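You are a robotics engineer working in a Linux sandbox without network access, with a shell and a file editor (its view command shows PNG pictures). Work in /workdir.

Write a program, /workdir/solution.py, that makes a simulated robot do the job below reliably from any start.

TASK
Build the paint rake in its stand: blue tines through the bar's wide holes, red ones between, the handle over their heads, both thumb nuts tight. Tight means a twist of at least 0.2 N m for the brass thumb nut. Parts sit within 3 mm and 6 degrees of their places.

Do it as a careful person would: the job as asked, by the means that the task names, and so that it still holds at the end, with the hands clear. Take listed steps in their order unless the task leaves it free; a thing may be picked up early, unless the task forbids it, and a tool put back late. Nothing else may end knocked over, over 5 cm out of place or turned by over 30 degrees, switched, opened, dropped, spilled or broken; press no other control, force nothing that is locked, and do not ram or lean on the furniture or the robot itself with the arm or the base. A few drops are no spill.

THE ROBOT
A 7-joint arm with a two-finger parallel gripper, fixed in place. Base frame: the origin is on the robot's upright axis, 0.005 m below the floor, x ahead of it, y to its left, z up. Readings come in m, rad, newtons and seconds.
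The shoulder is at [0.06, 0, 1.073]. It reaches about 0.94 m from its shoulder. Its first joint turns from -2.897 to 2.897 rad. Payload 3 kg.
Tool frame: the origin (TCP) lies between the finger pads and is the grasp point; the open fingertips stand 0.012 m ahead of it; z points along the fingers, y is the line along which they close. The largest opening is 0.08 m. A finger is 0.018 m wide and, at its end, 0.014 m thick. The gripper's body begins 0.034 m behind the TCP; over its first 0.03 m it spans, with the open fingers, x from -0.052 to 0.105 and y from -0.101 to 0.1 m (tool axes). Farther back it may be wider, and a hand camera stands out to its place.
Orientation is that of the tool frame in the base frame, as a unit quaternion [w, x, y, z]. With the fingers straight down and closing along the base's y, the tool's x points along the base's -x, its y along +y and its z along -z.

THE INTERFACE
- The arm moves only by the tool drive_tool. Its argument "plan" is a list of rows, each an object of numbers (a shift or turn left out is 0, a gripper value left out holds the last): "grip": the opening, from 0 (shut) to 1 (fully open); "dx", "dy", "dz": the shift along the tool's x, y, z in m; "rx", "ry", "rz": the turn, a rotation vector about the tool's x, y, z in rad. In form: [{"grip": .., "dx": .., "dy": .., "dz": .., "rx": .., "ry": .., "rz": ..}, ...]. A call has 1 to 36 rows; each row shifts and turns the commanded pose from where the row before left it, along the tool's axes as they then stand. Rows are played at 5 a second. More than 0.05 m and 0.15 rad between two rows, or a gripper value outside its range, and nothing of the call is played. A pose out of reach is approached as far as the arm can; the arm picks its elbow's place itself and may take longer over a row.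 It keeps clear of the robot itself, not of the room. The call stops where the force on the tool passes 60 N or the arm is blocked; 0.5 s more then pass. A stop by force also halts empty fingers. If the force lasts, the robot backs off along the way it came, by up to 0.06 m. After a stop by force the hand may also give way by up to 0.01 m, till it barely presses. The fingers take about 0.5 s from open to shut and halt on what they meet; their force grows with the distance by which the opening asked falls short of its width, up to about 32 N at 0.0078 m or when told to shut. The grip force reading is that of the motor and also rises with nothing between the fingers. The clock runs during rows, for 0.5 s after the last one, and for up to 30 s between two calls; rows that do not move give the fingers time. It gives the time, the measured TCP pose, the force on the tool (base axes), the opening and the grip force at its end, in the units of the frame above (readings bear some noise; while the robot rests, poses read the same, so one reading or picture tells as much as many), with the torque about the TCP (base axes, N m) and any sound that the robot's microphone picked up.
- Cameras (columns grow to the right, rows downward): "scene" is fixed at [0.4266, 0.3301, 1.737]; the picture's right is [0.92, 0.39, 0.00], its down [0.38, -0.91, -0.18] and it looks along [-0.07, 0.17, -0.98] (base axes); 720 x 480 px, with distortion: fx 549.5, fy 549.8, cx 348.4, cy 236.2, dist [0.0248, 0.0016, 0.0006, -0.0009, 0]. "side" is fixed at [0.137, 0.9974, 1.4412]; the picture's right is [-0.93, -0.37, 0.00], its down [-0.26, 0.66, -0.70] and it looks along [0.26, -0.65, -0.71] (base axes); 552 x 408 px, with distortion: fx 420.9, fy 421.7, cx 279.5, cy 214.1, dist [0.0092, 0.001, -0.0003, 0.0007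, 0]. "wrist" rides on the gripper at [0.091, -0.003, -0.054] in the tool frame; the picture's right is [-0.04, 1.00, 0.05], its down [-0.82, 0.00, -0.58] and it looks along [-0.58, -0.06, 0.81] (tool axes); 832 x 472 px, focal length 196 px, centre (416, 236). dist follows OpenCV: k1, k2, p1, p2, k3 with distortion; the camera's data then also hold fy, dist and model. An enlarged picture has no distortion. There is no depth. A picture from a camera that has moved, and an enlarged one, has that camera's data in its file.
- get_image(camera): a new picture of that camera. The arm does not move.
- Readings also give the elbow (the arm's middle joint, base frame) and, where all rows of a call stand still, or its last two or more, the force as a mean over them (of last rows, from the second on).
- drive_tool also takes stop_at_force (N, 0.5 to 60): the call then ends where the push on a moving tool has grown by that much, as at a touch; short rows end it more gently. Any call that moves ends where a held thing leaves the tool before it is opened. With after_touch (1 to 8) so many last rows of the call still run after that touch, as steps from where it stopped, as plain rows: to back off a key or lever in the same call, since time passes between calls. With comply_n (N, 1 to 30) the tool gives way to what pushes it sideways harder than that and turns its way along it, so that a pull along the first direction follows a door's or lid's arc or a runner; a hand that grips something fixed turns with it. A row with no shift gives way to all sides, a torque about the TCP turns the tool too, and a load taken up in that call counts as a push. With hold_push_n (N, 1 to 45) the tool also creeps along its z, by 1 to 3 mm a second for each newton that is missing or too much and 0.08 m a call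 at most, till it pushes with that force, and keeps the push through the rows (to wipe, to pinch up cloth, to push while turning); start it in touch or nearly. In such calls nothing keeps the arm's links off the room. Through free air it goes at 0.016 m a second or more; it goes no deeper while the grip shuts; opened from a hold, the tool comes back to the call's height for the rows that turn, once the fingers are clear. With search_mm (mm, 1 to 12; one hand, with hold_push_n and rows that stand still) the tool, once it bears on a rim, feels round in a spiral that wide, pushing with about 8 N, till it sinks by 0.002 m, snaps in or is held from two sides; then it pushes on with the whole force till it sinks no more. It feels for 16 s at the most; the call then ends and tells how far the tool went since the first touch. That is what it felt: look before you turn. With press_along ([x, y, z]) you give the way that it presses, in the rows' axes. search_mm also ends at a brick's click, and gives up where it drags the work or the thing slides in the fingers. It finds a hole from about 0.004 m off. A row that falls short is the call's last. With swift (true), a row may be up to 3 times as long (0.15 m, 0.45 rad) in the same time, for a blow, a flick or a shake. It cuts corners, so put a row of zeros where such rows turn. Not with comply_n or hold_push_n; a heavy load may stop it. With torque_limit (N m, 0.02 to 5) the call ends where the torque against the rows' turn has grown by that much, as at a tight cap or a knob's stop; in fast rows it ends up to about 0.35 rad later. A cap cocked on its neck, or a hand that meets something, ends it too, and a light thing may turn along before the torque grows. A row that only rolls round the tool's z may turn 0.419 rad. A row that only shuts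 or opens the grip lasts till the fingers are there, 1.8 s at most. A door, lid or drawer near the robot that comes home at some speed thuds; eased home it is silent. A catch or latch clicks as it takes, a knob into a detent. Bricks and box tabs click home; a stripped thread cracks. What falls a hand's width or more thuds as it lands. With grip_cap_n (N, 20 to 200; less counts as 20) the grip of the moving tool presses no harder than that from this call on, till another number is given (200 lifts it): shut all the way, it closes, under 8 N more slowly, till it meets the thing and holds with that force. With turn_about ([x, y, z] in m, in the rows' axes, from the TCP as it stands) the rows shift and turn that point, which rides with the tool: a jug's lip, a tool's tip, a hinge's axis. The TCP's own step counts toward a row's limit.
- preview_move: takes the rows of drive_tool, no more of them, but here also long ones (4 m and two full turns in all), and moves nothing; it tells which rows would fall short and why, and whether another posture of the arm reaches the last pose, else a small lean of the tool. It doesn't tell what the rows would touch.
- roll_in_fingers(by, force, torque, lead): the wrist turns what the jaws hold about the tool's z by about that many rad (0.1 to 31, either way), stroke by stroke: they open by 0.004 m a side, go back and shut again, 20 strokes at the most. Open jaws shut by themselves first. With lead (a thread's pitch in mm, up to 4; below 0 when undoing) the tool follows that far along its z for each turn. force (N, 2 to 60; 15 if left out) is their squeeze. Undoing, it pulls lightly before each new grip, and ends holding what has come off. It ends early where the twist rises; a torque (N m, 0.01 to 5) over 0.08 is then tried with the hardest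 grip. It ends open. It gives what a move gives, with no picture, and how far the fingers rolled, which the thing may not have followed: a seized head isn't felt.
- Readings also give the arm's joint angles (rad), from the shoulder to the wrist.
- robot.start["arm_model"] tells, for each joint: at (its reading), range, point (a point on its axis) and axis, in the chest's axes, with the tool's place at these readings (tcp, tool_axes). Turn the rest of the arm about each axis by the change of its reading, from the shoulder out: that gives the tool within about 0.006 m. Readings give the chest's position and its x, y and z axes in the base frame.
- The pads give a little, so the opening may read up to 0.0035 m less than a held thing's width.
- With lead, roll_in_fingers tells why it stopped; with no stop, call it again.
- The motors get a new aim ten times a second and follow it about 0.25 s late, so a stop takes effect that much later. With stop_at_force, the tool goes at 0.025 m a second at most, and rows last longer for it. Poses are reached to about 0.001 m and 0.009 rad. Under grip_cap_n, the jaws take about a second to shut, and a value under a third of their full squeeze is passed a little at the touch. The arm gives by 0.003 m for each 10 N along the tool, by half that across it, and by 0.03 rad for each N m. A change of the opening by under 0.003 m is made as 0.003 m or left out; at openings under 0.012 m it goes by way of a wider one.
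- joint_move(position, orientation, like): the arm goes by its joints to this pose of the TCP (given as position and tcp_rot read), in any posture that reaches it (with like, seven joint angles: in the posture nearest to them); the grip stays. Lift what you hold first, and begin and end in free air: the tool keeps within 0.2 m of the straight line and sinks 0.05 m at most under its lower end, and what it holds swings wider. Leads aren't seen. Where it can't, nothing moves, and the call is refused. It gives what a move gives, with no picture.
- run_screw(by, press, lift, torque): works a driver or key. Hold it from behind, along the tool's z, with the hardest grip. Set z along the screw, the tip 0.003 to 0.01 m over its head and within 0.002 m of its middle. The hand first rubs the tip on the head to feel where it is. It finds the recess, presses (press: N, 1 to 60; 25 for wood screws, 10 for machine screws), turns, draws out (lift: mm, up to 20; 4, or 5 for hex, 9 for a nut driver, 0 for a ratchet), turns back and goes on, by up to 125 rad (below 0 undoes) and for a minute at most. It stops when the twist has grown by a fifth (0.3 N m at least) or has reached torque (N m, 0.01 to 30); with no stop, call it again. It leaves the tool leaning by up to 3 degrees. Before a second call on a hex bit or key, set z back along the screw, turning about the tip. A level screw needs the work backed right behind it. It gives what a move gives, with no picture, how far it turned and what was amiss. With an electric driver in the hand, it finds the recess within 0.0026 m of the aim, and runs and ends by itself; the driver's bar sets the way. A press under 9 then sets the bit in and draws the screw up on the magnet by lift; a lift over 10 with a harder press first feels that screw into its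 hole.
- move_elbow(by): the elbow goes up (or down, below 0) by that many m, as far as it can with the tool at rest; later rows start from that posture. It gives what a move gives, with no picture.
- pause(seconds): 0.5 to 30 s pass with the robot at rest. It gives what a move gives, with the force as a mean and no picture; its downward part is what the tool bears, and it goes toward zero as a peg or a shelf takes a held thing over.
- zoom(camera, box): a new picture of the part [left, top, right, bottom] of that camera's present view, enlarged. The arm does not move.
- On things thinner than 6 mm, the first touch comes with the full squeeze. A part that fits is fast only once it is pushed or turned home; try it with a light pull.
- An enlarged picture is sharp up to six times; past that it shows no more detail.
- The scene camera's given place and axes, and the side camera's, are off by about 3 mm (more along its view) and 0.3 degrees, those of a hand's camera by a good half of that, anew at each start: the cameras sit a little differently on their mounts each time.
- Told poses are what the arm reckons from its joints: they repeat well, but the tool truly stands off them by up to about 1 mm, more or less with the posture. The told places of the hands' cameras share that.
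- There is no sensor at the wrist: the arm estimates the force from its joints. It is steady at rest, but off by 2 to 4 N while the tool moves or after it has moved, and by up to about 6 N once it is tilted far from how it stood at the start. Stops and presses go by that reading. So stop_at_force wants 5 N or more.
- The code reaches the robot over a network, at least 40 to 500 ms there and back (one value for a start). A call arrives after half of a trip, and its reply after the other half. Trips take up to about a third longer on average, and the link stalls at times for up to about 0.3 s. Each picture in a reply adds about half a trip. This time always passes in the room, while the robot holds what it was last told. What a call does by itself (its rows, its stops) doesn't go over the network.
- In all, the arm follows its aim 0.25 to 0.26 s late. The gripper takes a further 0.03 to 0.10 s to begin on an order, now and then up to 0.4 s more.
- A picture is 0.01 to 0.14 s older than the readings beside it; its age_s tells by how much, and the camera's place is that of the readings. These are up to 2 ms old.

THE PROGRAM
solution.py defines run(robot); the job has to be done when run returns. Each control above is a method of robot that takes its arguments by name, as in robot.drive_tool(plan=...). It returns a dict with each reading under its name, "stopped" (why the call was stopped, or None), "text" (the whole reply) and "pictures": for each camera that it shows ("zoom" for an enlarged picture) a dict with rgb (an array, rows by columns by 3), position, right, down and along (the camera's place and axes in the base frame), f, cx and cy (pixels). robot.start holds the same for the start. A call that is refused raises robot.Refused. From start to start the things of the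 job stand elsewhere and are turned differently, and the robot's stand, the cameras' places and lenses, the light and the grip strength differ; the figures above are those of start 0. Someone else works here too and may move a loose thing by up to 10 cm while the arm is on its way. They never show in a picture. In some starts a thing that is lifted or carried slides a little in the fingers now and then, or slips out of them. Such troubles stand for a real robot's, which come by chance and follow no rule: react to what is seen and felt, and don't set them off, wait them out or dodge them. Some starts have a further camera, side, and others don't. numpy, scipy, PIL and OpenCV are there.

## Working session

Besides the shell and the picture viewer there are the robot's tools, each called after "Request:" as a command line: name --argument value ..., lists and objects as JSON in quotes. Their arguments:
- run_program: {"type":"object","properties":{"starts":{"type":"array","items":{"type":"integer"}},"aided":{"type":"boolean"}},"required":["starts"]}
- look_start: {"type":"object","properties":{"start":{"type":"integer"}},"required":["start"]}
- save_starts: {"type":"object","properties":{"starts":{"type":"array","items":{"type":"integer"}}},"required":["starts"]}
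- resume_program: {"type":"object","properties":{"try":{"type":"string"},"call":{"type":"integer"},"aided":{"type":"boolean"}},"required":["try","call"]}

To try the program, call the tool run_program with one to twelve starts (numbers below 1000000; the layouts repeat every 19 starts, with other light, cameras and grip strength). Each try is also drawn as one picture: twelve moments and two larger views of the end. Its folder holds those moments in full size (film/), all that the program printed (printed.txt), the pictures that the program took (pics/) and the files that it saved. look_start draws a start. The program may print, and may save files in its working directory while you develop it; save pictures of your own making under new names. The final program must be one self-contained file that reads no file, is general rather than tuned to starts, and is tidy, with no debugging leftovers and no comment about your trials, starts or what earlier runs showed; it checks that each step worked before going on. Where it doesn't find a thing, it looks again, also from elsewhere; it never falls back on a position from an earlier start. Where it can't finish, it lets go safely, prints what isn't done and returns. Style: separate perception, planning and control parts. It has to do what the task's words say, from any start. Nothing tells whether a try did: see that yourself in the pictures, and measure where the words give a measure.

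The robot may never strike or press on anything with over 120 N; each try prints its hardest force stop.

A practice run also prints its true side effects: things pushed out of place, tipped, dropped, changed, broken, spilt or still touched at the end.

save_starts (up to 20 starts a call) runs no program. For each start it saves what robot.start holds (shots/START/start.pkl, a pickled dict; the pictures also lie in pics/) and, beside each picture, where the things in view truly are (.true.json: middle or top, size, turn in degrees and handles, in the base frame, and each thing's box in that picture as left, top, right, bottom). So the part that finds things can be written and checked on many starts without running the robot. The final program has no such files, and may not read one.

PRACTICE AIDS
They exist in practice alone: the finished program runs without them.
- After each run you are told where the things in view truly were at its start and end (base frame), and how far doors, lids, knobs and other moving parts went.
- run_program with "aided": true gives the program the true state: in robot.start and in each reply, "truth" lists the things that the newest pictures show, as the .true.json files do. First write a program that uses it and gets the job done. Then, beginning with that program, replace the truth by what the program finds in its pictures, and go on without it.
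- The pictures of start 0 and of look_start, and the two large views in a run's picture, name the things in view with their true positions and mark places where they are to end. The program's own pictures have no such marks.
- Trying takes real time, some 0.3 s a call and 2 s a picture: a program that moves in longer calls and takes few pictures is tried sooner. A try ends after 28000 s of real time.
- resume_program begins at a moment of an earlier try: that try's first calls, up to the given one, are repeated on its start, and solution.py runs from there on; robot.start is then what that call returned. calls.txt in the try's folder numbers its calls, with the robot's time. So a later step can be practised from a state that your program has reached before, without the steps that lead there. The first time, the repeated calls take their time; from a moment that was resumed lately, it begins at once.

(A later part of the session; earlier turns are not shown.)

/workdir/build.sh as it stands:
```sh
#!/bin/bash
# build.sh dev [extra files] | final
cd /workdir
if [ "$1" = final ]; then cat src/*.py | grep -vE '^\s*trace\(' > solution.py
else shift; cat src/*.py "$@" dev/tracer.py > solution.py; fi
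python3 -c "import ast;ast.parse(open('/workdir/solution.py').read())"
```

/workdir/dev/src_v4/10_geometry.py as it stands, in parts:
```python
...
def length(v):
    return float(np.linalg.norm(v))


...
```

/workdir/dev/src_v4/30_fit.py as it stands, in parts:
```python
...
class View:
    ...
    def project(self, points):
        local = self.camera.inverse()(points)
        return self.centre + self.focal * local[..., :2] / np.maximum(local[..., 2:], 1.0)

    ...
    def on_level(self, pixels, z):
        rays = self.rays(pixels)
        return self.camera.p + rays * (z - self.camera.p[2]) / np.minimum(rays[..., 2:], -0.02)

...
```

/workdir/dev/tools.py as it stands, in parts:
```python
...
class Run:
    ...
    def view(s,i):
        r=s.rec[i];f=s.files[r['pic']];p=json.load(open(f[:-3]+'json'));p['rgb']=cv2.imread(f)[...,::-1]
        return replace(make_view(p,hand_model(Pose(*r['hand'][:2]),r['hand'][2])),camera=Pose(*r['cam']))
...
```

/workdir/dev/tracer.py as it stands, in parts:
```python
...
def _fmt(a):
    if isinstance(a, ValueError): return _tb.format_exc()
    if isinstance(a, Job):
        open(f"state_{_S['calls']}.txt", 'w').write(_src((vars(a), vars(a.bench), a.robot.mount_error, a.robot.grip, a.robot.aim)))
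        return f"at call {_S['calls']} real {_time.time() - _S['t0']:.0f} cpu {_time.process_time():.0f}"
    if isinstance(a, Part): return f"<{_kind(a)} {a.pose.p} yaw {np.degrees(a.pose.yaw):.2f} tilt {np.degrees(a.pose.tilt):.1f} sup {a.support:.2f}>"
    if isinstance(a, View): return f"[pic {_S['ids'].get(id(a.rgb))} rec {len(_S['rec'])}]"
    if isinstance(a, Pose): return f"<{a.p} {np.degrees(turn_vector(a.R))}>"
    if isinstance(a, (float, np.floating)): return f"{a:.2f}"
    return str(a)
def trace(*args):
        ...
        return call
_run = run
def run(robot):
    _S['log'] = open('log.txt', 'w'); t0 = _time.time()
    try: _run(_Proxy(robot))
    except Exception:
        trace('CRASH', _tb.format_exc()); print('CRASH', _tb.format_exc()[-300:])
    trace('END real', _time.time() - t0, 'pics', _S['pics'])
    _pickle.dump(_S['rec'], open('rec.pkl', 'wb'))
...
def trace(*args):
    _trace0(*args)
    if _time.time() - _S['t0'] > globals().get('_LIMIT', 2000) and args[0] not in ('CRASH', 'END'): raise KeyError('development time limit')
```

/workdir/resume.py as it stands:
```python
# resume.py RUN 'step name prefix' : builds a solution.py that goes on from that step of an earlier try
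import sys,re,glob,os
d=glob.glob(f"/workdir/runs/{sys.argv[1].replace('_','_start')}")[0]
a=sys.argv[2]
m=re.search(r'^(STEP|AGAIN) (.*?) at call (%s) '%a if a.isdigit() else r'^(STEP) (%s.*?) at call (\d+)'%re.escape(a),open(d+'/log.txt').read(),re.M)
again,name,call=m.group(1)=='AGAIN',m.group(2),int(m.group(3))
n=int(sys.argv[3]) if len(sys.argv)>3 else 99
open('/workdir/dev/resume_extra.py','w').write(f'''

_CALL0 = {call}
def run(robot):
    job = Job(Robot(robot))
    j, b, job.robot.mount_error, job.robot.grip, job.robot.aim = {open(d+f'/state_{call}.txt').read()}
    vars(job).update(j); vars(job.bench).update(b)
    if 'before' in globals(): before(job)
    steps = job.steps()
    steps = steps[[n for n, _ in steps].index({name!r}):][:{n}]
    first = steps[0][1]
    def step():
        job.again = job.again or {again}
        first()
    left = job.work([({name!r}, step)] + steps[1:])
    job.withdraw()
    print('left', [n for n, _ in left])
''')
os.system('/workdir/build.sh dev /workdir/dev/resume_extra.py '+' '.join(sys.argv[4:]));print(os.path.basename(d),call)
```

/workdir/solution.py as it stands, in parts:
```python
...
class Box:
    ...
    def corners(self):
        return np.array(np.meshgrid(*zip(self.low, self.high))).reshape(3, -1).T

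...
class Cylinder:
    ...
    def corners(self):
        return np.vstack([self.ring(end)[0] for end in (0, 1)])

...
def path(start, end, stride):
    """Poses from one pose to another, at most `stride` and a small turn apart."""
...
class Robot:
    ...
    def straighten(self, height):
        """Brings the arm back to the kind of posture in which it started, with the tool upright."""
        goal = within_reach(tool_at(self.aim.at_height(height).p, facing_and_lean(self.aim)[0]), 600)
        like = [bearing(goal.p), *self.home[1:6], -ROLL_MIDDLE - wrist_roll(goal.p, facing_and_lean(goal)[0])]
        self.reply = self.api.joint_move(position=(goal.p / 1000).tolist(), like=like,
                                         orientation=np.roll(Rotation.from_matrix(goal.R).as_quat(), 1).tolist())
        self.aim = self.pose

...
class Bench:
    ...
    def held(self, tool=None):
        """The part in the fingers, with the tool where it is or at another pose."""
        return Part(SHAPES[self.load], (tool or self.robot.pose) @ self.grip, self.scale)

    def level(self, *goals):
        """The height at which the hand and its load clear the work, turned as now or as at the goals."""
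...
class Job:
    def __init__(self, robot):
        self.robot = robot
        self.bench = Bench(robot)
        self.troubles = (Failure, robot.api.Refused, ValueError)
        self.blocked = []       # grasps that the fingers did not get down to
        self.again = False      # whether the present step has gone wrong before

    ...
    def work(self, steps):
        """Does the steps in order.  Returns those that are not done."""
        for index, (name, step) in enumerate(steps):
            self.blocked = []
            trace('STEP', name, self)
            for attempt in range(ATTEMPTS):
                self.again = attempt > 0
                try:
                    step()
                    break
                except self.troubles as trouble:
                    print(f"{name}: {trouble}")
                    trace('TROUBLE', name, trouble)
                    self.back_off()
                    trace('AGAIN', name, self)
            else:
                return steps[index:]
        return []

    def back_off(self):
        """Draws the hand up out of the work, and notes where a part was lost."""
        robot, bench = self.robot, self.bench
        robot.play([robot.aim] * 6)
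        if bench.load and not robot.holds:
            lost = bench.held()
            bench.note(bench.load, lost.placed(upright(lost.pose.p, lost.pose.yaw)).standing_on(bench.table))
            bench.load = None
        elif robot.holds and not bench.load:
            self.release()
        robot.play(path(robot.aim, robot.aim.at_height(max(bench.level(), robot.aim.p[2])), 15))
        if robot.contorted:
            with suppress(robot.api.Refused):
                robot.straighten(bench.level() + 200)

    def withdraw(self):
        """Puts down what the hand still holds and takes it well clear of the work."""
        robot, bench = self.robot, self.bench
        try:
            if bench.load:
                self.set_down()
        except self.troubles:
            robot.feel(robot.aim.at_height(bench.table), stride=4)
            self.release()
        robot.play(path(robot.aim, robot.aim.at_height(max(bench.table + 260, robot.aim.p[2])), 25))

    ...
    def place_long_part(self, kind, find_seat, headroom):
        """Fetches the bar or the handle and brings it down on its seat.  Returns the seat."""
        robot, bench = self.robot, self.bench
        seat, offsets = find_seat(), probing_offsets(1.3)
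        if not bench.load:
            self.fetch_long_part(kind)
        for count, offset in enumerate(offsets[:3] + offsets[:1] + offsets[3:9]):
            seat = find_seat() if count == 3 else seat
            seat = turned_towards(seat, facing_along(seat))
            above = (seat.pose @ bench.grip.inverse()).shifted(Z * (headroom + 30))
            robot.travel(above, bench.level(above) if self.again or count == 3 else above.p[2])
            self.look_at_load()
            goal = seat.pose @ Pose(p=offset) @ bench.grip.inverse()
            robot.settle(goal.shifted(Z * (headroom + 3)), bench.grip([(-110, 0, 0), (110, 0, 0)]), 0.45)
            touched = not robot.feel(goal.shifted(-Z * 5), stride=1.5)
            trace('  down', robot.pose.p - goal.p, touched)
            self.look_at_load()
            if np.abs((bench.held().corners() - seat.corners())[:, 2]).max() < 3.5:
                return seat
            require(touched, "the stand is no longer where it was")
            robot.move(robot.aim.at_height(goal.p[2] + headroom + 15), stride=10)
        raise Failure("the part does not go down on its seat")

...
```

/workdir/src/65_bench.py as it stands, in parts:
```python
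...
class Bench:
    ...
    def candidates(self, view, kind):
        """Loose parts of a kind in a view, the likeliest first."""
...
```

```bash
cd /workdir && python3 - <<'E'
import sys; sys.path.insert(0,'dev'); from ed import *
sub('70','''            if np.abs((bench.held().corners() - seat.corners())[:, 2]).max() < 3.5:
''','''            gaps = (bench.held().corners() - seat.corners())[:, 2]
            if gaps.max() < 3.5 and (touched or gaps.min() > -3.5):
''')
sub('70','''        self.troubles = (Failure, robot.api.Refused, ValueError)
''','')
sub('70','''                except self.troubles as trouble:
                    print(f"{name}: {trouble}")
                    trace('TROUBLE', name, trouble)
                    self.back_off()
''','''                except Exception as trouble:
                    print(f"{name}: {trouble}")
                    trace('TROUBLE', name, trouble)
                    with suppress(self.robot.api.Refused):
                        self.back_off()
''')
sub('70','''            with suppress(robot.api.Refused):
                robot.straighten(bench.level() + 200)
''','''            robot.straighten(bench.level() + 200)
''')
sub('70','''        except self.troubles:
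''','''        except Exception:
''')
s=open('dev/tracer.py').read()
s=s.replace("if isinstance(a, ValueError): return _tb.format_exc()","if isinstance(a, Exception) and not isinstance(a, Failure): return _tb.format_exc()")
s=s.replace("    except Exception:\n        trace('CRASH'","    except (Exception, _Limit):\n        trace('CRASH'").replace("raise KeyError('development time limit')","raise _Limit('development time limit')").replace("_run = run\n","class _Limit(BaseException): pass\n_run = run\n")
open('dev/tracer.py','w').write(s)
E
grep -n troubles src/* dev/*.py resume.py; cat src/20_shapes*; ./build.sh final; awk 'length>120{print FILENAME": "FNR": "$0}' solution.py; wc -l solution.py
```

```text
dev/tracer.py:16:    if isinstance(a, dict): return '{' + ','.join(f'{k!r}:{_src(v)}' for k, v in a.items() if k not in ('robot', 'bench', 'troubles')) + '}'
# =============================================================================
# Perception: models of the parts
# =============================================================================

FROM_ABOVE = 1000 * (X + Z)


class Box:
    """A solid block.  Its outline leaves out `margin` at each end of an edge."""

    def __init__(self, xs, ys, zs, weight=1.0, margin=1.5):
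        self.low, self.high = np.sort(np.array([xs, ys, zs], float)).T
        self.weight = weight
        points, tangents = [], []
        for axis in range(3):
            span = self.high[axis] - self.low[axis]
            count = int(np.clip(span / 3, 2, 30))
            along = np.linspace(self.low[axis] + margin, self.high[axis] - margin, count)
            for corner in self.corners():
                if corner[axis] == self.low[axis]:
                    edge = np.tile(corner, (count, 1))
                    edge[:, axis] = along
                    points.append(edge)
                    tangents.append(np.tile(np.eye(3)[axis], (count, 1)))
        self.edges = np.vstack(points), np.vstack(tangents)

    def corners(self):
        return np.array(np.meshgrid(*zip(self.low, self.high))).reshape(3, -1).T

    def outline(self, eye):
        return self.edges

    def hides(self, points, eye):
        enter, leave = slab(points, eye - points, self.low + 0.05, self.high - 0.05)
        return np.maximum(enter.max(1), 0) < np.minimum(leave.min(1), 1)


class Cylinder:
    """A solid upright cylinder or cone.  `rims` tells which of its ends show an edge."""

    def __init__(self, x, radii, zs, weight=1.0, rims=(0, 1)):
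        self.centre, self.radii, self.zs = X * x, np.ones(2) * radii, zs
        self.weight, self.rims = weight, rims

    def ring(self, end):
        return circle(self.centre + Z * self.zs[end], self.radii[end])

    def corners(self):
        return np.vstack([self.ring(end)[0] for end in (0, 1)])

    def outline(self, eye):
        low, high = self.zs
        flare = (self.radii[1] - self.radii[0]) / (high - low)
        sight = eye - self.centre
        cosine = (self.radii[0] + flare * (sight[2] - low)) / max(length(sight[:2]), 1e-6)
        spread = np.arccos(np.clip(cosine, -1, 1))
        count = int(np.clip((high - low) / 1.5, 3, 16)) if abs(cosine) < 1 else 0
        rises = (high - low) * np.linspace(0.15, 0.85, count)
        lines = [self.ring(end) for end in self.rims]
        for angle in np.arctan2(sight[1], sight[0]) + np.array([-spread, spread]):
            spoke = heading(angle)
            foot, slope = self.centre + Z * low + self.radii[0] * spoke, Z + flare * spoke
            lines.append((foot + np.outer(rises, slope), np.tile(slope, (count, 1))))
        return tuple(np.vstack(column) for column in zip(*lines))

    def hides(self, points, eye):
        start, ray = points - self.centre, eye - points
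        a = (ray[:, :2] ** 2).sum(1) + 1e-9
        b = (start[:, :2] * ray[:, :2]).sum(1)
        c = (start[:, :2] ** 2).sum(1) - (self.radii.min() - 0.05) ** 2
        root = np.sqrt(np.maximum(b * b - a * c, 0))
        enter, leave = slab(start[:, 2], ray[:, 2], self.zs[0] + 0.05, self.zs[1] - 0.05)
        enter, leave = np.maximum(enter, (-b - root) / a), np.minimum(leave, (-b + root) / a)
        return np.maximum(enter, 0) < np.minimum(leave, 1)


class Ring:
    """A round edge, such as the rim of a hole, in a face that looks up (side 1) or down (side -1)."""

    def __init__(self, x, radius, z, weight=1.5, side=1):
        self.points, self.tangents = circle(np.array([x, 0, z], float), radius)
        self.weight, self.side = weight, side

    def corners(self):
        return self.points

    def outline(self, eye):
        facing = self.side * (eye[2] - self.points[:, 2]) > 0
        return self.points[facing], self.tangents[facing]

    def hides(self, points, eye):
        return np.zeros(len(points), bool)


def slab(start, ray, low, high):
    """Where rays enter and leave the space between two planes."""
    ray = np.where(np.abs(ray) < 1e-9, 1e-9, ray)
    first, second = (low - start) / ray, (high - start) / ray
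    return np.minimum(first, second), np.maximum(first, second)


def circle(centre, radius):
    angles = np.linspace(0, 2 * np.pi, int(np.clip(5 * radius, 16, 48)), endpoint=False)
    spokes = np.column_stack([np.cos(angles), np.sin(angles), 0 * angles])
    return centre + radius * spokes, np.cross(Z, spokes)


# The kit's proportions.  Its true size, across and in height, is measured.
HOLE_XS = (-70, -42, -14, 14, 42, 70)
STUD_XS = (-100, 100)
BAR_WIDTH, BAR_TOP, STUD_TOP = 30, 14, 48
FOOT_TOP, SEAT, STAND_TOP = 8, 55, 64
GRIP_WIDTH, PLATE_TOP, GRIP_TOP = 18, 8, 40
HEAD_RADIUS, HEAD_TOP, SHAFT = 6.5, 12, 44
NUT_RADIUS, NUT_TOP, COLLAR = 12.8, 14, 2.8
HANDLE_SEAT, NUT_SEAT = (0, 0, BAR_TOP + HEAD_TOP), BAR_TOP + HEAD_TOP + PLATE_TOP
BLOCK_TOP = 50
BLOCK_SEATS = [(x, y, BLOCK_TOP) for x in (-40, 0, 40) for y in (-22, 22)]
SHAFT_RADII = {"red": 2, "blue": 4}
PLATES = {"bar": BAR_TOP, "handle": PLATE_TOP}      # the long parts and their thickness


def tine_colour(x):
    """Blue tines go through the bar's wide holes."""
    return "blue" if abs(x) == max(HOLE_XS) else "red"


def stud_shape(x, foot, weight):
    return [Cylinder(x, 3, (foot, STUD_TOP - 3), weight, rims=()),
            Cylinder(x, (3, 1.9), (STUD_TOP - 3, STUD_TOP), weight / 2, rims=(1,))]


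def hole_shape(x, radius, top):
    return [Ring(x, radius, top), Ring(x, radius, 0, side=-1)]


def tine_shape(radius):
    return HEAD + [Cylinder(0, radius, (6 - SHAFT, 0), rims=()),
                   Cylinder(0, (0.3 * radius, radius), (-SHAFT, 6 - SHAFT), 2, rims=(0,))]


HEAD = [Cylinder(0, HEAD_RADIUS, (0, HEAD_TOP - 1.2)), Ring(0, 5.6, HEAD_TOP, 0.6)]
STAND = [Box((-130.7, 130.7), (-34.8, 34.8), (0, FOOT_TOP), margin=3)] + [
    solid for end in (-1, 1) for solid in (
        Box((end * 95, end * 126.5), (-21, 21), (FOOT_TOP, SEAT)),
        Box((end * 121, end * 126.5), (-21, 21), (SEAT, STAND_TOP)),
        Box((end * 95, end * 121), (-21, -17.6), (SEAT, STAND_TOP)),
        Box((end * 95, end * 121), (17.6, 21), (SEAT, STAND_TOP)))]

SHAPES = {
    "bar": [Box((-120, 120), (-15, 15), (0, BAR_TOP))]
    + [solid for x in STUD_XS for solid in stud_shape(x, BAR_TOP, 0.5)]
    + [rim for x in HOLE_XS for rim in hole_shape(x, SHAFT_RADII[tine_colour(x)] + 0.35, BAR_TOP)],
    "handle": [Box((-120, 120), (-15, 15), (0, PLATE_TOP)),
               Box((-50, 50), (-9, 9), (PLATE_TOP, GRIP_TOP), weight=0.01, margin=8)]
    + [rim for x in STUD_XS for rim in hole_shape(x, 3.75, PLATE_TOP)],
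    "stand": STAND,
    "loaded stand": STAND + [Box((-120, 120), (-15, 15), (SEAT, SEAT + BAR_TOP))],
    "block": [Box((-57.5, 57.5), (-40, 40), (0, BLOCK_TOP))],
    "nut": [Cylinder(0, NUT_RADIUS, (COLLAR + 1, NUT_TOP - 1), 0.2), Cylinder(0, 9.1, (0, COLLAR + 1), 0.2, rims=()),
            Ring(0, 12, NUT_TOP, 1), Ring(0, 3.3, NUT_TOP),
            Ring(0, 12, COLLAR, 0.7, -1), Ring(0, 9.1, 0, 0.7, -1), Ring(0, 4.1, 0, 1, -1)],
    "stud": stud_shape(0, NUT_SEAT, 1),
    "head": HEAD,
    **{colour: tine_shape(radius) for colour, radius in SHAFT_RADII.items()},
}


@dataclass(frozen=True)
class Part:
    """A model at a pose.  `support` is the share of its outline that the pictures show."""
    shape: list
    pose: Pose
    scale: np.ndarray
    support: float = 0.0

    def at(self, points):
        return self.pose(np.asarray(points, float) * self.scale)

    def local(self, points):
        return self.pose.inverse()(points) / self.scale

    def corners(self):
        return self.at(np.vstack([solid.corners() for solid in self.shape]))

    @property
    def middle(self):
        corners = self.corners()
        return (corners.min(0) + corners.max(0)) / 2

    @property
    def foot(self):
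        return self.corners()[:, 2].min()

    def hull(self):
        """Points all along the part's edges and across its main face."""
        edges = [solid.outline(FROM_ABOVE)[0] for solid in self.shape]
        return np.vstack([self.corners(), *map(self.at, edges + [edges[0] * (1, share, 1) for share in (0.2, 0.6)])])

    def without_studs(self):
        return replace(self, shape=self.shape[:1]) if self.shape is SHAPES["bar"] else self

    def carrying(self, kind, point):
        """A part of another kind as it would sit at a point of this one."""
        return Part(SHAPES[kind], Pose(self.pose.R, self.at(point)), self.scale)

    def hides(self, points, eye):
        points, eye = self.local(points), self.local(eye)
        return np.any([solid.hides(points, eye) for solid in self.shape], axis=0)

    def placed(self, pose):
        return replace(self, pose=pose)

    def standing_on(self, z):
        return self.placed(self.pose.shifted(Z * (z - self.foot)))

    def nudged(self, step):
        """step: a shift, a turn, and the growth across and in height."""
        return replace(self, pose=self.pose.nudged(step), scale=self.scale * (1 + step[[6, 6, 7]]))


FINGERTIP = 12


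def hand_model(tool, opening):
    """The palm, the box on its back and the fingers."""
    half = opening / 2
    shape = [Box((-20, 20), (-101, 101), (-60, -34)), Box((-27, 27), (-101, 101), (-150, -60)),
             Box((-52, -20), (-16, 16), (-150, -43))]
    for side in (-1, 1):
        for inner, outer, zs in ((0, 14, (-5, FINGERTIP)), (9, 20, (-14, -5)), (12, 26, (-34, -14))):
            shape.append(Box((-10, 10), (side * (half + inner), side * (half + outer)), zs))
    return Part(shape, tool, np.ones(3))


solution.py: 842:             warp = cv2.getPerspectiveTransform(np.float32(view.project(first.on_level(anchors, table + height))), anchors)
solution.py: 1552:             fresh = [part for part in self.candidates(view, kind) if sum(length(part.middle - p) < 15 for p in tried) < 2]
2082 solution.py
```

```bash
cd /workdir && python3 - <<'E'
import sys; sys.path.insert(0,'dev'); from ed import *
sub('45','''            warp = cv2.getPerspectiveTransform(np.float32(view.project(first.on_level(anchors, table + height))), anchors)
''','''            seen_at = np.float32(view.project(first.on_level(anchors, table + height)))
            warp = cv2.getPerspectiveTransform(seen_at, anchors)
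''')
sub('65','''            fresh = [part for part in self.candidates(view, kind) if sum(length(part.middle - p) < 15 for p in tried) < 2]
            tried += [part.middle for part in fresh[:3]]
            yield from fresh[:3]
''','''            fresh = [part for part in self.candidates(view, kind)
                     if sum(length(part.middle - place) < 15 for place in tried) < 2][:3]
            tried += [part.middle for part in fresh]
            yield from fresh
''')
E
./build.sh dev && python3 dev/undef.py; df -h /workdir | tail -1; du -sh runs
```

```text
/dev/vda        252G  5.3G   76G   7% /
3.6G	runs
```

Request:
run_program --starts '[100,101,102,103,104,105,106,107,108,109,110,111]'

```text
start 100: the program ran to its end; ended at 659 s after 438 calls; force stops 0; side effects: none; picture: runs/031_start100/film.png
truly, at the start (base frame, m): grey rake stand middle [0.48, 0.446, 0.887], turned -40.0 degrees; rake bar middle [0.311, 0.455, 0.878], turned -36.0 degrees; broad blue tine middle [0.31, 0.618, 0.889], turned -84.0 degrees; fine red tine middle [0.277, 0.639, 0.889], turned -28.0 degrees; fine red tine middle [0.343, 0.597, 0.889], turned -67.0 degrees; fine red tine middle [0.333, 0.654, 0.889], turned 125.0 degrees; fine red tine middle [0.366, 0.633, 0.889], turned -167.0 degrees; broad blue tine middle [0.3, 0.675, 0.889], turned 71.0 degrees; rake handle middle [0.541, 0.295, 0.874], turned -37.0 degrees; brass thumb nut middle [0.678, 0.351, 0.86], turned -25.0 degrees; brass thumb nut middle [0.619, 0.328, 0.86], turned 3.0 degrees
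truly, at the end (base frame, m): grey rake stand middle [0.479, 0.446, 0.887], turned -40.0 degrees; rake bar middle [0.48, 0.445, 0.937], turned -41.0 degrees; broad blue tine middle [0.427, 0.49, 0.909], turned -51.0 degrees; fine red tine middle [0.469, 0.455, 0.909], turned 38.0 degrees; fine red tine middle [0.449, 0.473, 0.909], turned -17.0 degrees; fine red tine middle [0.511, 0.419, 0.909], turned 125.0 degrees; fine red tine middle [0.49, 0.437, 0.909], turned -166.0 degrees; broad blue tine middle [0.531, 0.401, 0.909], turned 71.0 degrees; rake handle middle [0.48, 0.446, 0.961], turned -41.0 degrees; brass thumb nut middle [0.406, 0.509, 0.956], turned -13.0 degrees; brass thumb nut middle [0.554, 0.382, 0.956], turned -67.0 degrees; white-tipped stir stick middle [0.666, 0.547, 0.919], turned 112.0 degrees; white paint cup middle [0.672, 0.53, 0.899], turned -88.0 degrees; rubber dabber middle [0.515, 0.654, 0.902], turned -65.0 degrees; tine block middle [0.321, 0.636, 0.879], turned -33.0 degrees; plastic paint spreader middle [0.591, 0.696, 0.861], turned -63.0 degrees
tine 3 (red): a move was cut short (stopped in row 4: the held thing left the tool; the commanded pose is now the measured one)
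the handle: the stand is no longer where it was
The nuts held twists of 0.49 and 0.38 N m.
The rake is built and both nuts are tight.

start 101: the program ran to its end; ended at 780 s after 452 calls; force stops 0; side effects: none; picture: runs/031_start101/film.png
truly, at the start (base frame, m): grey rake stand middle [0.484, 0.583, 0.853], turned -35.0 degrees; rake bar middle [0.392, 0.496, 0.844], turned -48.0 degrees; broad blue tine middle [0.247, 0.665, 0.855], turned 100.0 degrees; fine red tine middle [0.225, 0.699, 0.855], turned -11.0 degrees; fine red tine middle [0.268, 0.63, 0.855], turned 125.0 degrees; fine red tine middle [0.285, 0.689, 0.855], turned -31.0 degrees; fine red tine middle [0.307, 0.654, 0.855], turned 56.0 degrees; broad blue tine middle [0.263, 0.723, 0.855], turned 122.0 degrees; rake handle middle [0.632, 0.295, 0.839], turned -46.0 degrees; brass thumb nut middle [0.671, 0.483, 0.825], turned -155.0 degrees; brass thumb nut middle [0.595, 0.41, 0.825], turned 134.0 degrees
truly, at the end (base frame, m): grey rake stand middle [0.484, 0.583, 0.853], turned -35.0 degrees; rake bar middle [0.484, 0.584, 0.905], turned -35.0 degrees; broad blue tine middle [0.425, 0.625, 0.876], turned 83.0 degrees; fine red tine middle [0.496, 0.575, 0.876], turned -43.0 degrees; fine red tine middle [0.449, 0.608, 0.876], turned 66.0 degrees; fine red tine middle [0.519, 0.559, 0.876], turned -23.0 degrees; fine red tine middle [0.472, 0.592, 0.876], turned 56.0 degrees; broad blue tine middle [0.542, 0.542, 0.876], turned 122.0 degrees; rake handle middle [0.484, 0.584, 0.929], turned -36.0 degrees; brass thumb nut middle [0.567, 0.524, 0.923], turned -145.0 degrees; brass thumb nut middle [0.4, 0.643, 0.924], turned 15.0 degrees; rubber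 dabber middle [0.568, 0.748, 0.862], turned -21.0 degrees; white-tipped stir stick middle [0.701, 0.645, 0.884], turned 125.0 degrees; teaspoon middle [0.459, 0.781, 0.829], turned -17.0 degrees; white paint cup middle [0.711, 0.631, 0.864], turned -75.0 degrees; fork middle [0.489, 0.809, 0.832], turned -21.0 degrees
the second nut: the part does not lie as it was seen
The nuts held twists of 0.41 and 0.40 N m.
The rake is built and both nuts are tight.

start 102: the program ran to its end; ended at 753 s after 399 calls; force stops 0; side effects: none; picture: runs/031_start102/film.png
truly, at the start (base frame, m): grey rake stand middle [0.483, 0.457, 0.83], turned -41.0 degrees; rake bar middle [0.44, 0.333, 0.822], turned -50.0 degrees; broad blue tine middle [0.292, 0.595, 0.832], turned -162.0 degrees; fine red tine middle [0.272, 0.632, 0.832], turned -160.0 degrees; fine red tine middle [0.312, 0.558, 0.832], turned -96.0 degrees; fine red tine middle [0.332, 0.617, 0.832], turned 64.0 degrees; fine red tine middle [0.352, 0.58, 0.832], turned 41.0 degrees; broad blue tine middle [0.312, 0.654, 0.832], turned -64.0 degrees; rake handle middle [0.668, 0.153, 0.818], turned -45.0 degrees; brass thumb nut middle [0.688, 0.382, 0.804], turned -98.0 degrees; brass thumb nut middle [0.669, 0.26, 0.804], turned -107.0 degrees
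truly, at the end (base frame, m): grey rake stand middle [0.483, 0.457, 0.83], turned -41.0 degrees; rake bar middle [0.483, 0.457, 0.88], turned -42.0 degrees; broad blue tine middle [0.428, 0.506, 0.852], turned 174.0 degrees; fine red tine middle [0.494, 0.448, 0.852], turned 157.0 degrees; fine red tine middle [0.45, 0.486, 0.852], turned -142.0 degrees; fine red tine middle [0.515, 0.428, 0.852], turned 55.0 degrees; fine red tine middle [0.471, 0.467, 0.852], turned 81.0 degrees; broad blue tine middle [0.537, 0.409, 0.852], turned -66.0 degrees; rake handle middle [0.483, 0.457, 0.903], turned -41.0 degrees; brass thumb nut middle [0.405, 0.526, 0.898], turned -37.0 degrees; brass thumb nut middle [0.561, 0.387, 0.897], turned 167.0 degrees; rubber dabber middle [0.543, 0.603, 0.84], turned -55.0 degrees; tine block middle [0.312, 0.607, 0.823], turned -62.0 degrees; teaspoon middle [0.459, 0.708, 0.808], turned -51.0 degrees; plastic paint spreader middle [0.617, 0.663, 0.805], turned -53.0 degrees; fork middle [0.504, 0.714, 0.811], turned -55.0 degrees
The nuts held twists of 0.79 and 0.52 N m.
The rake is built and both nuts are tight.

start 103: the program ran to its end; ended at 1694 s after 840 calls; force stops 0; side effects: none; picture: runs/031_start103/film.png
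truly, at the start (base frame, m): grey rake stand middle [0.427, 0.474, 0.916], turned -41.0 degrees; rake bar middle [0.322, 0.437, 0.906], turned -38.0 degrees; broad blue tine middle [0.217, 0.642, 0.918], turned -174.0 degrees; fine red tine middle [0.186, 0.673, 0.918], turned -135.0 degrees; fine red tine middle [0.247, 0.611, 0.918], turned -47.0 degrees; fine red tine middle [0.251, 0.676, 0.918], turned 35.0 degrees; fine red tine middle [0.282, 0.645, 0.918], turned -119.0 degrees; broad blue tine middle [0.22, 0.707, 0.918], turned 135.0 degrees; rake handle middle [0.581, 0.17, 0.901], turned -41.0 degrees; brass thumb nut middle [0.603, 0.422, 0.886], turned -22.0 degrees; brass thumb nut middle [0.62, 0.286, 0.886], turned -39.0 degrees; tine block middle [0.234, 0.659, 0.907], turned -45.0 degrees; rubber dabber middle [0.441, 0.684, 0.928], turned -37.0 degrees; teaspoon middle [0.333, 0.755, 0.89], turned -33.0 degrees; fork middle [0.373, 0.774, 0.893], turned -37.0 degrees; tool tray middle [0.403, 0.781, 0.886], turned -37.0 degrees
truly, at the end (base frame, m): grey rake stand middle [0.427, 0.475, 0.916], turned -41.0 degrees; rake bar middle [0.427, 0.475, 0.972], turned -41.0 degrees; broad blue tine middle [0.369, 0.526, 0.941], turned 148.0 degrees; fine red tine middle [0.439, 0.466, 0.941], turned 174.0 degrees; fine red tine middle [0.392, 0.506, 0.941], turned -96.0 degrees; fine red tine middle [0.462, 0.446, 0.941], turned 37.0 degrees; fine red tine middle [0.415, 0.486, 0.941], turned -130.0 degrees; broad blue tine middle [0.485, 0.426, 0.941], turned 134.0 degrees; rake handle middle [0.427, 0.475, 0.998], turned -41.0 degrees; brass thumb nut middle [0.565, 0.442, 0.892], turned 130.0 degrees; brass thumb nut middle [0.51, 0.404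, 0.994], turned -42.0 degrees; white-tipped stir stick middle [0.619, 0.6, 0.946], turned 143.0 degrees; white paint cup middle [0.634, 0.589, 0.926], turned -57.0 degrees; rubber dabber middle [0.441, 0.684, 0.928], turned -37.0 degrees; tall clear cup middle [0.733, 0.67, 0.943], turned -43.0 degrees; plastic paint spreader middle [0.491, 0.761, 0.886], turned -35.0 degrees
the second nut: a move was cut short (stopped in row 6: the held thing left the tool; the commanded pose is now the measured one)
the second nut: the part does not lie as it was seen
the second nut: a move was cut short (stopped in row 5: the held thing left the tool; the commanded pose is now the measured one)
the second nut: the nut was not found
the second nut: the part does not lie as it was seen
the second nut: the nut was not found
the second nut: the nut was not found
the second nut: the nut was not found
Not done: the second nut, tightening the nuts, the last check

start 104: the program ran to its end; ended at 856 s after 439 calls; force stops 0; side effects: none; picture: runs/031_start104/film.png
truly, at the start (base frame, m): grey rake stand middle [0.376, 0.548, 0.789], turned 129.0 degrees; rake bar middle [0.214, 0.505, 0.781], turned -30.0 degrees; broad blue tine middle [0.139, 0.71, 0.791], turned -39.0 degrees; fine red tine middle [0.113, 0.745, 0.791], turned 41.0 degrees; fine red tine middle [0.165, 0.674, 0.791], turned -84.0 degrees; fine red tine middle [0.178, 0.738, 0.791], turned 155.0 degrees; fine red tine middle [0.204, 0.703, 0.791], turned -61.0 degrees; broad blue tine middle [0.152, 0.774, 0.791], turned 83.0 degrees; rake handle middle [0.591, 0.282, 0.777], turned -21.0 degrees; brass thumb nut middle [0.567, 0.419, 0.764], turned 64.0 degrees; brass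 thumb nut middle [0.624, 0.385, 0.764], turned 12.0 degrees; brush pot middle [0.752, 0.369, 0.816], turned 98.0 degrees
truly, at the end (base frame, m): grey rake stand middle [0.376, 0.547, 0.789], turned 129.0 degrees; rake bar middle [0.376, 0.547, 0.836], turned -51.0 degrees; broad blue tine middle [0.328, 0.607, 0.81], turned -81.0 degrees; fine red tine middle [0.386, 0.535, 0.81], turned -9.0 degrees; fine red tine middle [0.348, 0.583, 0.81], turned -132.0 degrees; fine red tine middle [0.405, 0.512, 0.81], turned 158.0 degrees; fine red tine middle [0.366, 0.559, 0.81], turned -51.0 degrees; broad blue tine middle [0.424, 0.487, 0.81], turned 83.0 degrees; rake handle middle [0.376, 0.547, 0.858], turned -51.0 degrees; brass thumb nut middle [0.444, 0.461, 0.852], turned 14.0 degrees; brass thumb nut middle [0.307, 0.633, 0.853], turned 29.0 degrees; white-tipped stir stick middle [0.55, 0.65, 0.83], turned 146.0 degrees; white paint cup middle [0.566, 0.639, 0.809], turned -54.0 degrees; rubber dabber middle [0.378, 0.761, 0.798], turned -41.0 degrees; plastic paint spreader middle [0.43, 0.832, 0.764], turned -39.0 degrees; tine block middle [0.159, 0.726, 0.782], turned -54.0 degrees
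The nuts held twists of 0.48 and 0.45 N m.
The rake is built and both nuts are tight.

start 105: the program ran to its end; ended at 721 s after 424 calls; force stops 0; side effects: none; picture: runs/031_start105/film.png
truly, at the start (base frame, m): grey rake stand middle [0.417, 0.479, 0.913], turned -38.0 degrees; rake bar middle [0.374, 0.355, 0.904], turned -30.0 degrees; broad blue tine middle [0.145, 0.556, 0.915], turned -172.0 degrees; fine red tine middle [0.102, 0.556, 0.915], turned 48.0 degrees; fine red tine middle [0.189, 0.556, 0.915], turned -104.0 degrees; fine red tine middle [0.146, 0.604, 0.915], turned 140.0 degrees; fine red tine middle [0.19, 0.604, 0.915], turned 114.0 degrees; broad blue tine middle [0.102, 0.604, 0.915], turned 4.0 degrees; rake handle middle [0.639, 0.229, 0.9], turned -31.0 degrees; brass thumb nut middle [0.577, 0.402, 0.886], turned -42.0 degrees; brass thumb nut middle [0.651, 0.385, 0.886], turned 38.0 degrees; tine block middle [0.146, 0.58, 0.905], turned 0.0 degrees
truly, at the end (base frame, m): grey rake stand middle [0.417, 0.479, 0.913], turned -38.0 degrees; rake bar middle [0.417, 0.479, 0.964], turned -38.0 degrees; broad blue tine middle [0.357, 0.527, 0.935], turned -173.0 degrees; fine red tine middle [0.38, 0.508, 0.935], turned 59.0 degrees; fine red tine middle [0.404, 0.489, 0.935], turned -94.0 degrees; fine red tine middle [0.429, 0.47, 0.935], turned 118.0 degrees; fine red tine middle [0.453, 0.45, 0.935], turned 113.0 degrees; broad blue tine middle [0.477, 0.432, 0.935], turned 2.0 degrees; rake handle middle [0.417, 0.48, 0.987], turned -38.0 degrees; brass thumb nut middle [0.503, 0.411, 0.982], turned 87.0 degrees; brass thumb nut middle [0.33, 0.547, 0.983], turned 66.0 degrees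; rubber dabber middle [0.407, 0.68, 0.926], turned -46.0 degrees; white-tipped stir stick middle [0.671, 0.519, 0.947], turned -147.0 degrees; white paint cup middle [0.687, 0.528, 0.927], turned 13.0 degrees; plastic paint spreader middle [0.472, 0.752, 0.887], turned -44.0 degrees; fork middle [0.344, 0.792, 0.893], turned -46.0 degrees
the handle: a move was cut short (stopped in row 4: the held thing left the tool; the commanded pose is now the measured one)
The nuts held twists of 0.74 and 0.44 N m.
The rake is built and both nuts are tight.

start 106: the program ran to its end; ended at 751 s after 467 calls; force stops 0; side effects: none; picture: runs/031_start106/film.png
truly, at the start (base frame, m): grey rake stand middle [0.547, 0.351, 0.83], turned -42.0 degrees; rake bar middle [0.393, 0.306, 0.822], turned -62.0 degrees; broad blue tine middle [0.304, 0.491, 0.831], turned 0.0 degrees; fine red tine middle [0.283, 0.524, 0.831], turned -3.0 degrees; fine red tine middle [0.324, 0.457, 0.831], turned 19.0 degrees; fine red tine middle [0.34, 0.513, 0.831], turned 23.0 degrees; fine red tine middle [0.361, 0.48, 0.831], turned 1.0 degrees; broad blue tine middle [0.32, 0.547, 0.831], turned -8.0 degrees; rake handle middle [0.593, 0.081, 0.818], turned -44.0 degrees; brass thumb nut middle [0.497, 0.248, 0.806], turned -47.0 degrees; brass thumb nut middle [0.623, 0.151, 0.806], turned -79.0 degrees; tine block middle [0.322, 0.502, 0.823], turned -58.0 degrees; rubber dabber middle [0.539, 0.526, 0.842], turned -97.0 degrees
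truly, at the end (base frame, m): grey rake stand middle [0.548, 0.352, 0.83], turned -44.0 degrees; rake bar middle [0.549, 0.351, 0.874], turned -44.0 degrees; broad blue tine middle [0.499, 0.399, 0.849], turned -21.0 degrees; fine red tine middle [0.558, 0.342, 0.849], turned -46.0 degrees; fine red tine middle [0.519, 0.38, 0.849], turned -23.0 degrees; fine red tine middle [0.578, 0.323, 0.849], turned 21.0 degrees; fine red tine middle [0.539, 0.361, 0.849], turned 11.0 degrees; broad blue tine middle [0.598, 0.303, 0.849], turned -11.0 degrees; rake handle middle [0.549, 0.352, 0.895], turned -44.0 degrees; brass thumb nut middle [0.62, 0.282, 0.89], turned 147.0 degrees; brass thumb nut middle [0.478, 0.42, 0.89], turned -94.0 degrees; tall clear cup middle [0.753, 0.395, 0.857], turned -113.0 degrees; rubber dabber middle [0.539, 0.526, 0.842], turned -97.0 degrees; white-tipped stir stick middle [0.757, 0.299, 0.86], turned 149.0 degrees; plastic paint spreader middle [0.616, 0.522, 0.807], turned -95.0 degrees; white paint cup middle [0.771, 0.29, 0.842], turned -51.0 degrees
The nuts held twists of 0.36 and 0.49 N m.
The rake is built and both nuts are tight.

start 107: the program ran to its end; ended at 1005 s after 594 calls; force stops 0; side effects: none; picture: runs/031_start107/film.png
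truly, at the start (base frame, m): grey rake stand middle [0.499, 0.602, 0.817], turned -39.0 degrees; rake bar middle [0.484, 0.467, 0.809], turned -27.0 degrees; broad blue tine middle [0.277, 0.674, 0.819], turned -31.0 degrees; fine red tine middle [0.258, 0.705, 0.819], turned -27.0 degrees; fine red tine middle [0.296, 0.643, 0.819], turned 165.0 degrees; fine red tine middle [0.311, 0.695, 0.819], turned -171.0 degrees; fine red tine middle [0.33, 0.664, 0.819], turned -67.0 degrees; broad blue tine middle [0.292, 0.726, 0.819], turned 43.0 degrees; rake handle middle [0.729, 0.354, 0.805], turned -52.0 degrees; brass thumb nut middle [0.712, 0.529, 0.791], turned 7.0 degrees; brass thumb nut middle [0.789, 0.477, 0.791], turned -46.0 degrees
truly, at the end (base frame, m): grey rake stand middle [0.5, 0.601, 0.817], turned -39.0 degrees; rake bar middle [0.501, 0.601, 0.866], turned -39.0 degrees; broad blue tine middle [0.451, 0.64, 0.839], turned -49.0 degrees; fine red tine middle [0.511, 0.593, 0.839], turned -74.0 degrees; fine red tine middle [0.471, 0.625, 0.839], turned 107.0 degrees; fine red tine middle [0.531, 0.577, 0.839], turned -162.0 degrees; fine red tine middle [0.491, 0.608, 0.839], turned -57.0 degrees; broad blue tine middle [0.55, 0.561, 0.839], turned 40.0 degrees; rake handle middle [0.501, 0.601, 0.888], turned -39.0 degrees; brass thumb nut middle [0.43, 0.657, 0.884], turned -90.0 degrees; brass thumb nut middle [0.572, 0.544, 0.883], turned 44.0 degrees; rubber dabber middle [0.503, 0.812, 0.824], turned -34.0 degrees; white-tipped stir stick middle [0.756, 0.71, 0.844], turned 131.0 degrees; tine block middle [0.294, 0.685, 0.81], turned -58.0 degrees; white paint cup middle [0.767, 0.698, 0.827], turned -68.0 degrees; teaspoon middle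 [0.398, 0.873, 0.796], turned -30.0 degrees
The nuts held twists of 0.36 and 0.32 N m.
The rake is built and both nuts are tight.

start 108: the program ran to its end; ended at 650 s after 464 calls; force stops 0; side effects: none; picture: runs/031_start108/film.png
truly, at the start (base frame, m): grey rake stand middle [0.345, 0.649, 0.716], turned -45.0 degrees; rake bar middle [0.278, 0.558, 0.709], turned -27.0 degrees; broad blue tine middle [0.123, 0.717, 0.717], turned -37.0 degrees; fine red tine middle [0.097, 0.742, 0.717], turned 85.0 degrees; fine red tine middle [0.148, 0.691, 0.717], turned -116.0 degrees; fine red tine middle [0.151, 0.745, 0.717], turned -32.0 degrees; fine red tine middle [0.176, 0.72, 0.717], turned 80.0 degrees; broad blue tine middle [0.125, 0.771, 0.717], turned -173.0 degrees; rake handle middle [0.498, 0.458, 0.705], turned -31.0 degrees; brass thumb nut middle [0.533, 0.602, 0.695], turned -49.0 degrees; brass thumb nut middle [0.481, 0.554, 0.695], turned -84.0 degrees
truly, at the end (base frame, m): grey rake stand middle [0.345, 0.649, 0.716], turned -45.0 degrees; rake bar middle [0.345, 0.649, 0.755], turned -46.0 degrees; broad blue tine middle [0.301, 0.695, 0.733], turned -33.0 degrees; fine red tine middle [0.354, 0.64, 0.733], turned 15.0 degrees; fine red tine middle [0.319, 0.677, 0.733], turned -47.0 degrees; fine red tine middle [0.372, 0.622, 0.733], turned -33.0 degrees; fine red tine middle [0.336, 0.659, 0.733], turned 80.0 degrees; broad blue tine middle [0.389, 0.604, 0.733], turned -171.0 degrees; rake handle middle [0.346, 0.649, 0.774], turned -46.0 degrees; brass thumb nut middle [0.282, 0.714, 0.77], turned -58.0 degrees; brass thumb nut middle [0.408, 0.585, 0.769], turned -106.0 degrees; white-tipped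 stir stick middle [0.519, 0.759, 0.756], turned -167.0 degrees; white paint cup middle [0.536, 0.763, 0.736], turned -7.0 degrees; rubber dabber middle [0.355, 0.861, 0.728], turned -33.0 degrees; tine block middle [0.138, 0.732, 0.71], turned -45.0 degrees; teaspoon middle [0.252, 0.919, 0.698], turned -29.0 degrees
The nuts held twists of 0.34 and 0.37 N m.
The rake is built and both nuts are tight.

start 109: the program ran to its end; ended at 614 s after 351 calls; force stops 0; side effects: none; picture: runs/031_start109/film.png
truly, at the start (base frame, m): grey rake stand middle [0.701, 0.316, 0.951], turned -68.0 degrees; rake bar middle [0.581, 0.252, 0.942], turned -55.0 degrees; broad blue tine middle [0.55, 0.512, 0.953], turned -175.0 degrees; fine red tine middle [0.517, 0.538, 0.953], turned 109.0 degrees; fine red tine middle [0.582, 0.485, 0.953], turned 106.0 degrees; fine red tine middle [0.578, 0.547, 0.953], turned -74.0 degrees; fine red tine middle [0.611, 0.521, 0.953], turned 66.0 degrees; broad blue tine middle [0.546, 0.573, 0.953], turned 105.0 degrees; rake handle middle [0.82, 0.001, 0.937], turned -38.0 degrees; brass thumb nut middle [0.847, 0.187, 0.921], turned -44.0 degrees; brass thumb nut middle [0.891, 0.118, 0.921], turned -75.0 degrees
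truly, at the end (base frame, m): grey rake stand middle [0.7, 0.318, 0.951], turned -68.0 degrees; rake bar middle [0.717, 0.324, 1.008], turned -68.0 degrees; broad blue tine middle [0.667, 0.382, 0.988], turned -175.0 degrees; fine red tine middle [0.678, 0.356, 0.988], turned 134.0 degrees; fine red tine middle [0.689, 0.328, 0.988], turned 128.0 degrees; fine red tine middle [0.7, 0.302, 0.988], turned -74.0 degrees; fine red tine middle [0.712, 0.274, 0.988], turned 90.0 degrees; broad blue tine middle [0.723, 0.247, 0.988], turned 105.0 degrees; rake handle middle [0.789, 0.327, 0.991], turned 80.0 degrees; brass thumb nut middle [0.771, 0.234, 1.022], turned -89.0 degrees; brass thumb nut middle [0.958, 0.107, 0.921], turned -74.0 degrees; white-tipped stir stick middle [0.921, 0.352, 0.99], turned 166.0 degrees; rubber dabber middle [0.805, 0.485, 0.96], turned -49.0 degrees; white paint cup middle [0.94, 0.348, 0.967], turned -34.0 degrees; teaspoon middle [0.709, 0.583, 0.926], turned -45.0 degrees; tine block middle [0.562, 0.529, 0.943], turned -38.0 degrees
the first nut: the fingers missed the part
the second nut: the fingers' way is blocked
the second nut: something is in the hand's way
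the second nut: the bar is not in the stand
the second nut: the bar is not in the stand
the second nut: the bar is not in the stand
the second nut: the bar is not in the stand
the second nut: the bar is not in the stand
the second nut: the bar is not in the stand
Not done: the second nut, tightening the nuts, the last check

start 110: the program ran to its end; ended at 990 s after 527 calls; force stops 0; side effects: none; picture: runs/031_start110/film.png
truly, at the start (base frame, m): grey rake stand middle [0.6, 0.527, 0.749], turned -14.0 degrees; rake bar middle [0.446, 0.485, 0.741], turned -33.0 degrees; broad blue tine middle [0.38, 0.667, 0.751], turned 47.0 degrees; fine red tine middle [0.351, 0.695, 0.751], turned 27.0 degrees; fine red tine middle [0.409, 0.638, 0.751], turned -63.0 degrees; fine red tine middle [0.411, 0.698, 0.751], turned -59.0 degrees; fine red tine middle [0.44, 0.67, 0.751], turned 15.0 degrees; broad blue tine middle [0.382, 0.727, 0.751], turned -121.0 degrees; rake handle middle [0.731, 0.285, 0.738], turned -29.0 degrees; brass thumb nut middle [0.794, 0.453, 0.725], turned -9.0 degrees; brass thumb nut middle [0.826, 0.403, 0.725], turned -177.0 degrees
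truly, at the end (base frame, m): grey rake stand middle [0.593, 0.516, 0.749], turned -15.0 degrees; rake bar middle [0.594, 0.515, 0.793], turned -15.0 degrees; broad blue tine middle [0.525, 0.535, 0.769], turned 37.0 degrees; fine red tine middle [0.58, 0.519, 0.769], turned -4.0 degrees; fine red tine middle [0.553, 0.527, 0.769], turned -94.0 degrees; fine red tine middle [0.636, 0.505, 0.768], turned -49.0 degrees; fine red tine middle [0.608, 0.512, 0.769], turned 25.0 degrees; broad blue tine middle [0.663, 0.497, 0.768], turned -116.0 degrees; rake handle middle [0.595, 0.516, 0.814], turned -15.0 degrees; brass thumb nut middle [0.692, 0.489, 0.808], turned -159.0 degrees; brass thumb nut middle [0.496, 0.542, 0.809], turned 90.0 degrees; white-tipped stir stick middle [0.765, 0.594, 0.784], turned 156.0 degrees; rubber dabber middle [0.545, 0.664, 0.757], turned -73.0 degrees; white paint cup middle [0.78, 0.587, 0.765], turned -43.0 degrees; plastic paint spreader middle [0.628, 0.696, 0.726], turned -71.0 degrees; fork middle [0.544, 0.773, 0.731], turned -73.0 degrees
the bar in the stand: a move was cut short (None)
the bar in the stand: a move was cut short (None)
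the bar in the stand: a move was cut short (None)
The nuts held twists of 0.58 and 0.40 N m.
The rake is built and both nuts are tight.

start 111: the program ran to its end; ended at 666 s after 447 calls; force stops 0; side effects: none; picture: runs/031_start111/film.png
truly, at the start (base frame, m): grey rake stand middle [0.594, 0.247, 0.817], turned -66.0 degrees; rake bar middle [0.485, 0.236, 0.809], turned -63.0 degrees; broad blue tine middle [0.458, 0.507, 0.819], turned -70.0 degrees; fine red tine middle [0.432, 0.538, 0.819], turned 46.0 degrees; fine red tine middle [0.485, 0.475, 0.819], turned 20.0 degrees; fine red tine middle [0.493, 0.536, 0.819], turned -177.0 degrees; fine red tine middle [0.52, 0.504, 0.819], turned -43.0 degrees; broad blue tine middle [0.466, 0.567, 0.819], turned 139.0 degrees; rake handle middle [0.648, 0.008, 0.805], turned -55.0 degrees; brass thumb nut middle [0.74, 0.114, 0.792], turned -24.0 degrees; brass thumb nut middle [0.712, 0.212, 0.792], turned -66.0 degrees
truly, at the end (base frame, m): grey rake stand middle [0.595, 0.247, 0.817], turned -66.0 degrees; rake bar middle [0.595, 0.246, 0.864], turned -66.0 degrees; broad blue tine middle [0.566, 0.312, 0.838], turned -52.0 degrees; fine red tine middle [0.589, 0.259, 0.838], turned 86.0 degrees; fine red tine middle [0.578, 0.285, 0.838], turned 61.0 degrees; fine red tine middle [0.613, 0.206, 0.838], turned -178.0 degrees; fine red tine middle [0.601, 0.232, 0.838], turned -42.0 degrees; broad blue tine middle [0.624, 0.18, 0.838], turned 139.0 degrees; rake handle middle [0.596, 0.246, 0.886], turned -66.0 degrees; brass thumb nut middle [0.637, 0.152, 0.881], turned -21.0 degrees; brass thumb nut middle [0.553, 0.34, 0.881], turned 117.0 degrees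; white-tipped stir stick middle [0.833, 0.349, 0.852], turned 97.0 degrees; white paint cup middle [0.835, 0.332, 0.832], turned -103.0 degrees; rubber dabber middle [0.716, 0.478, 0.829], turned -42.0 degrees; tine block middle [0.476, 0.521, 0.81], turned -50.0 degrees; teaspoon middle [0.612, 0.562, 0.796], turned -38.0 degrees
The nuts held twists of 0.47 and 0.42 N m.
The rake is built and both nuts are tight.
```

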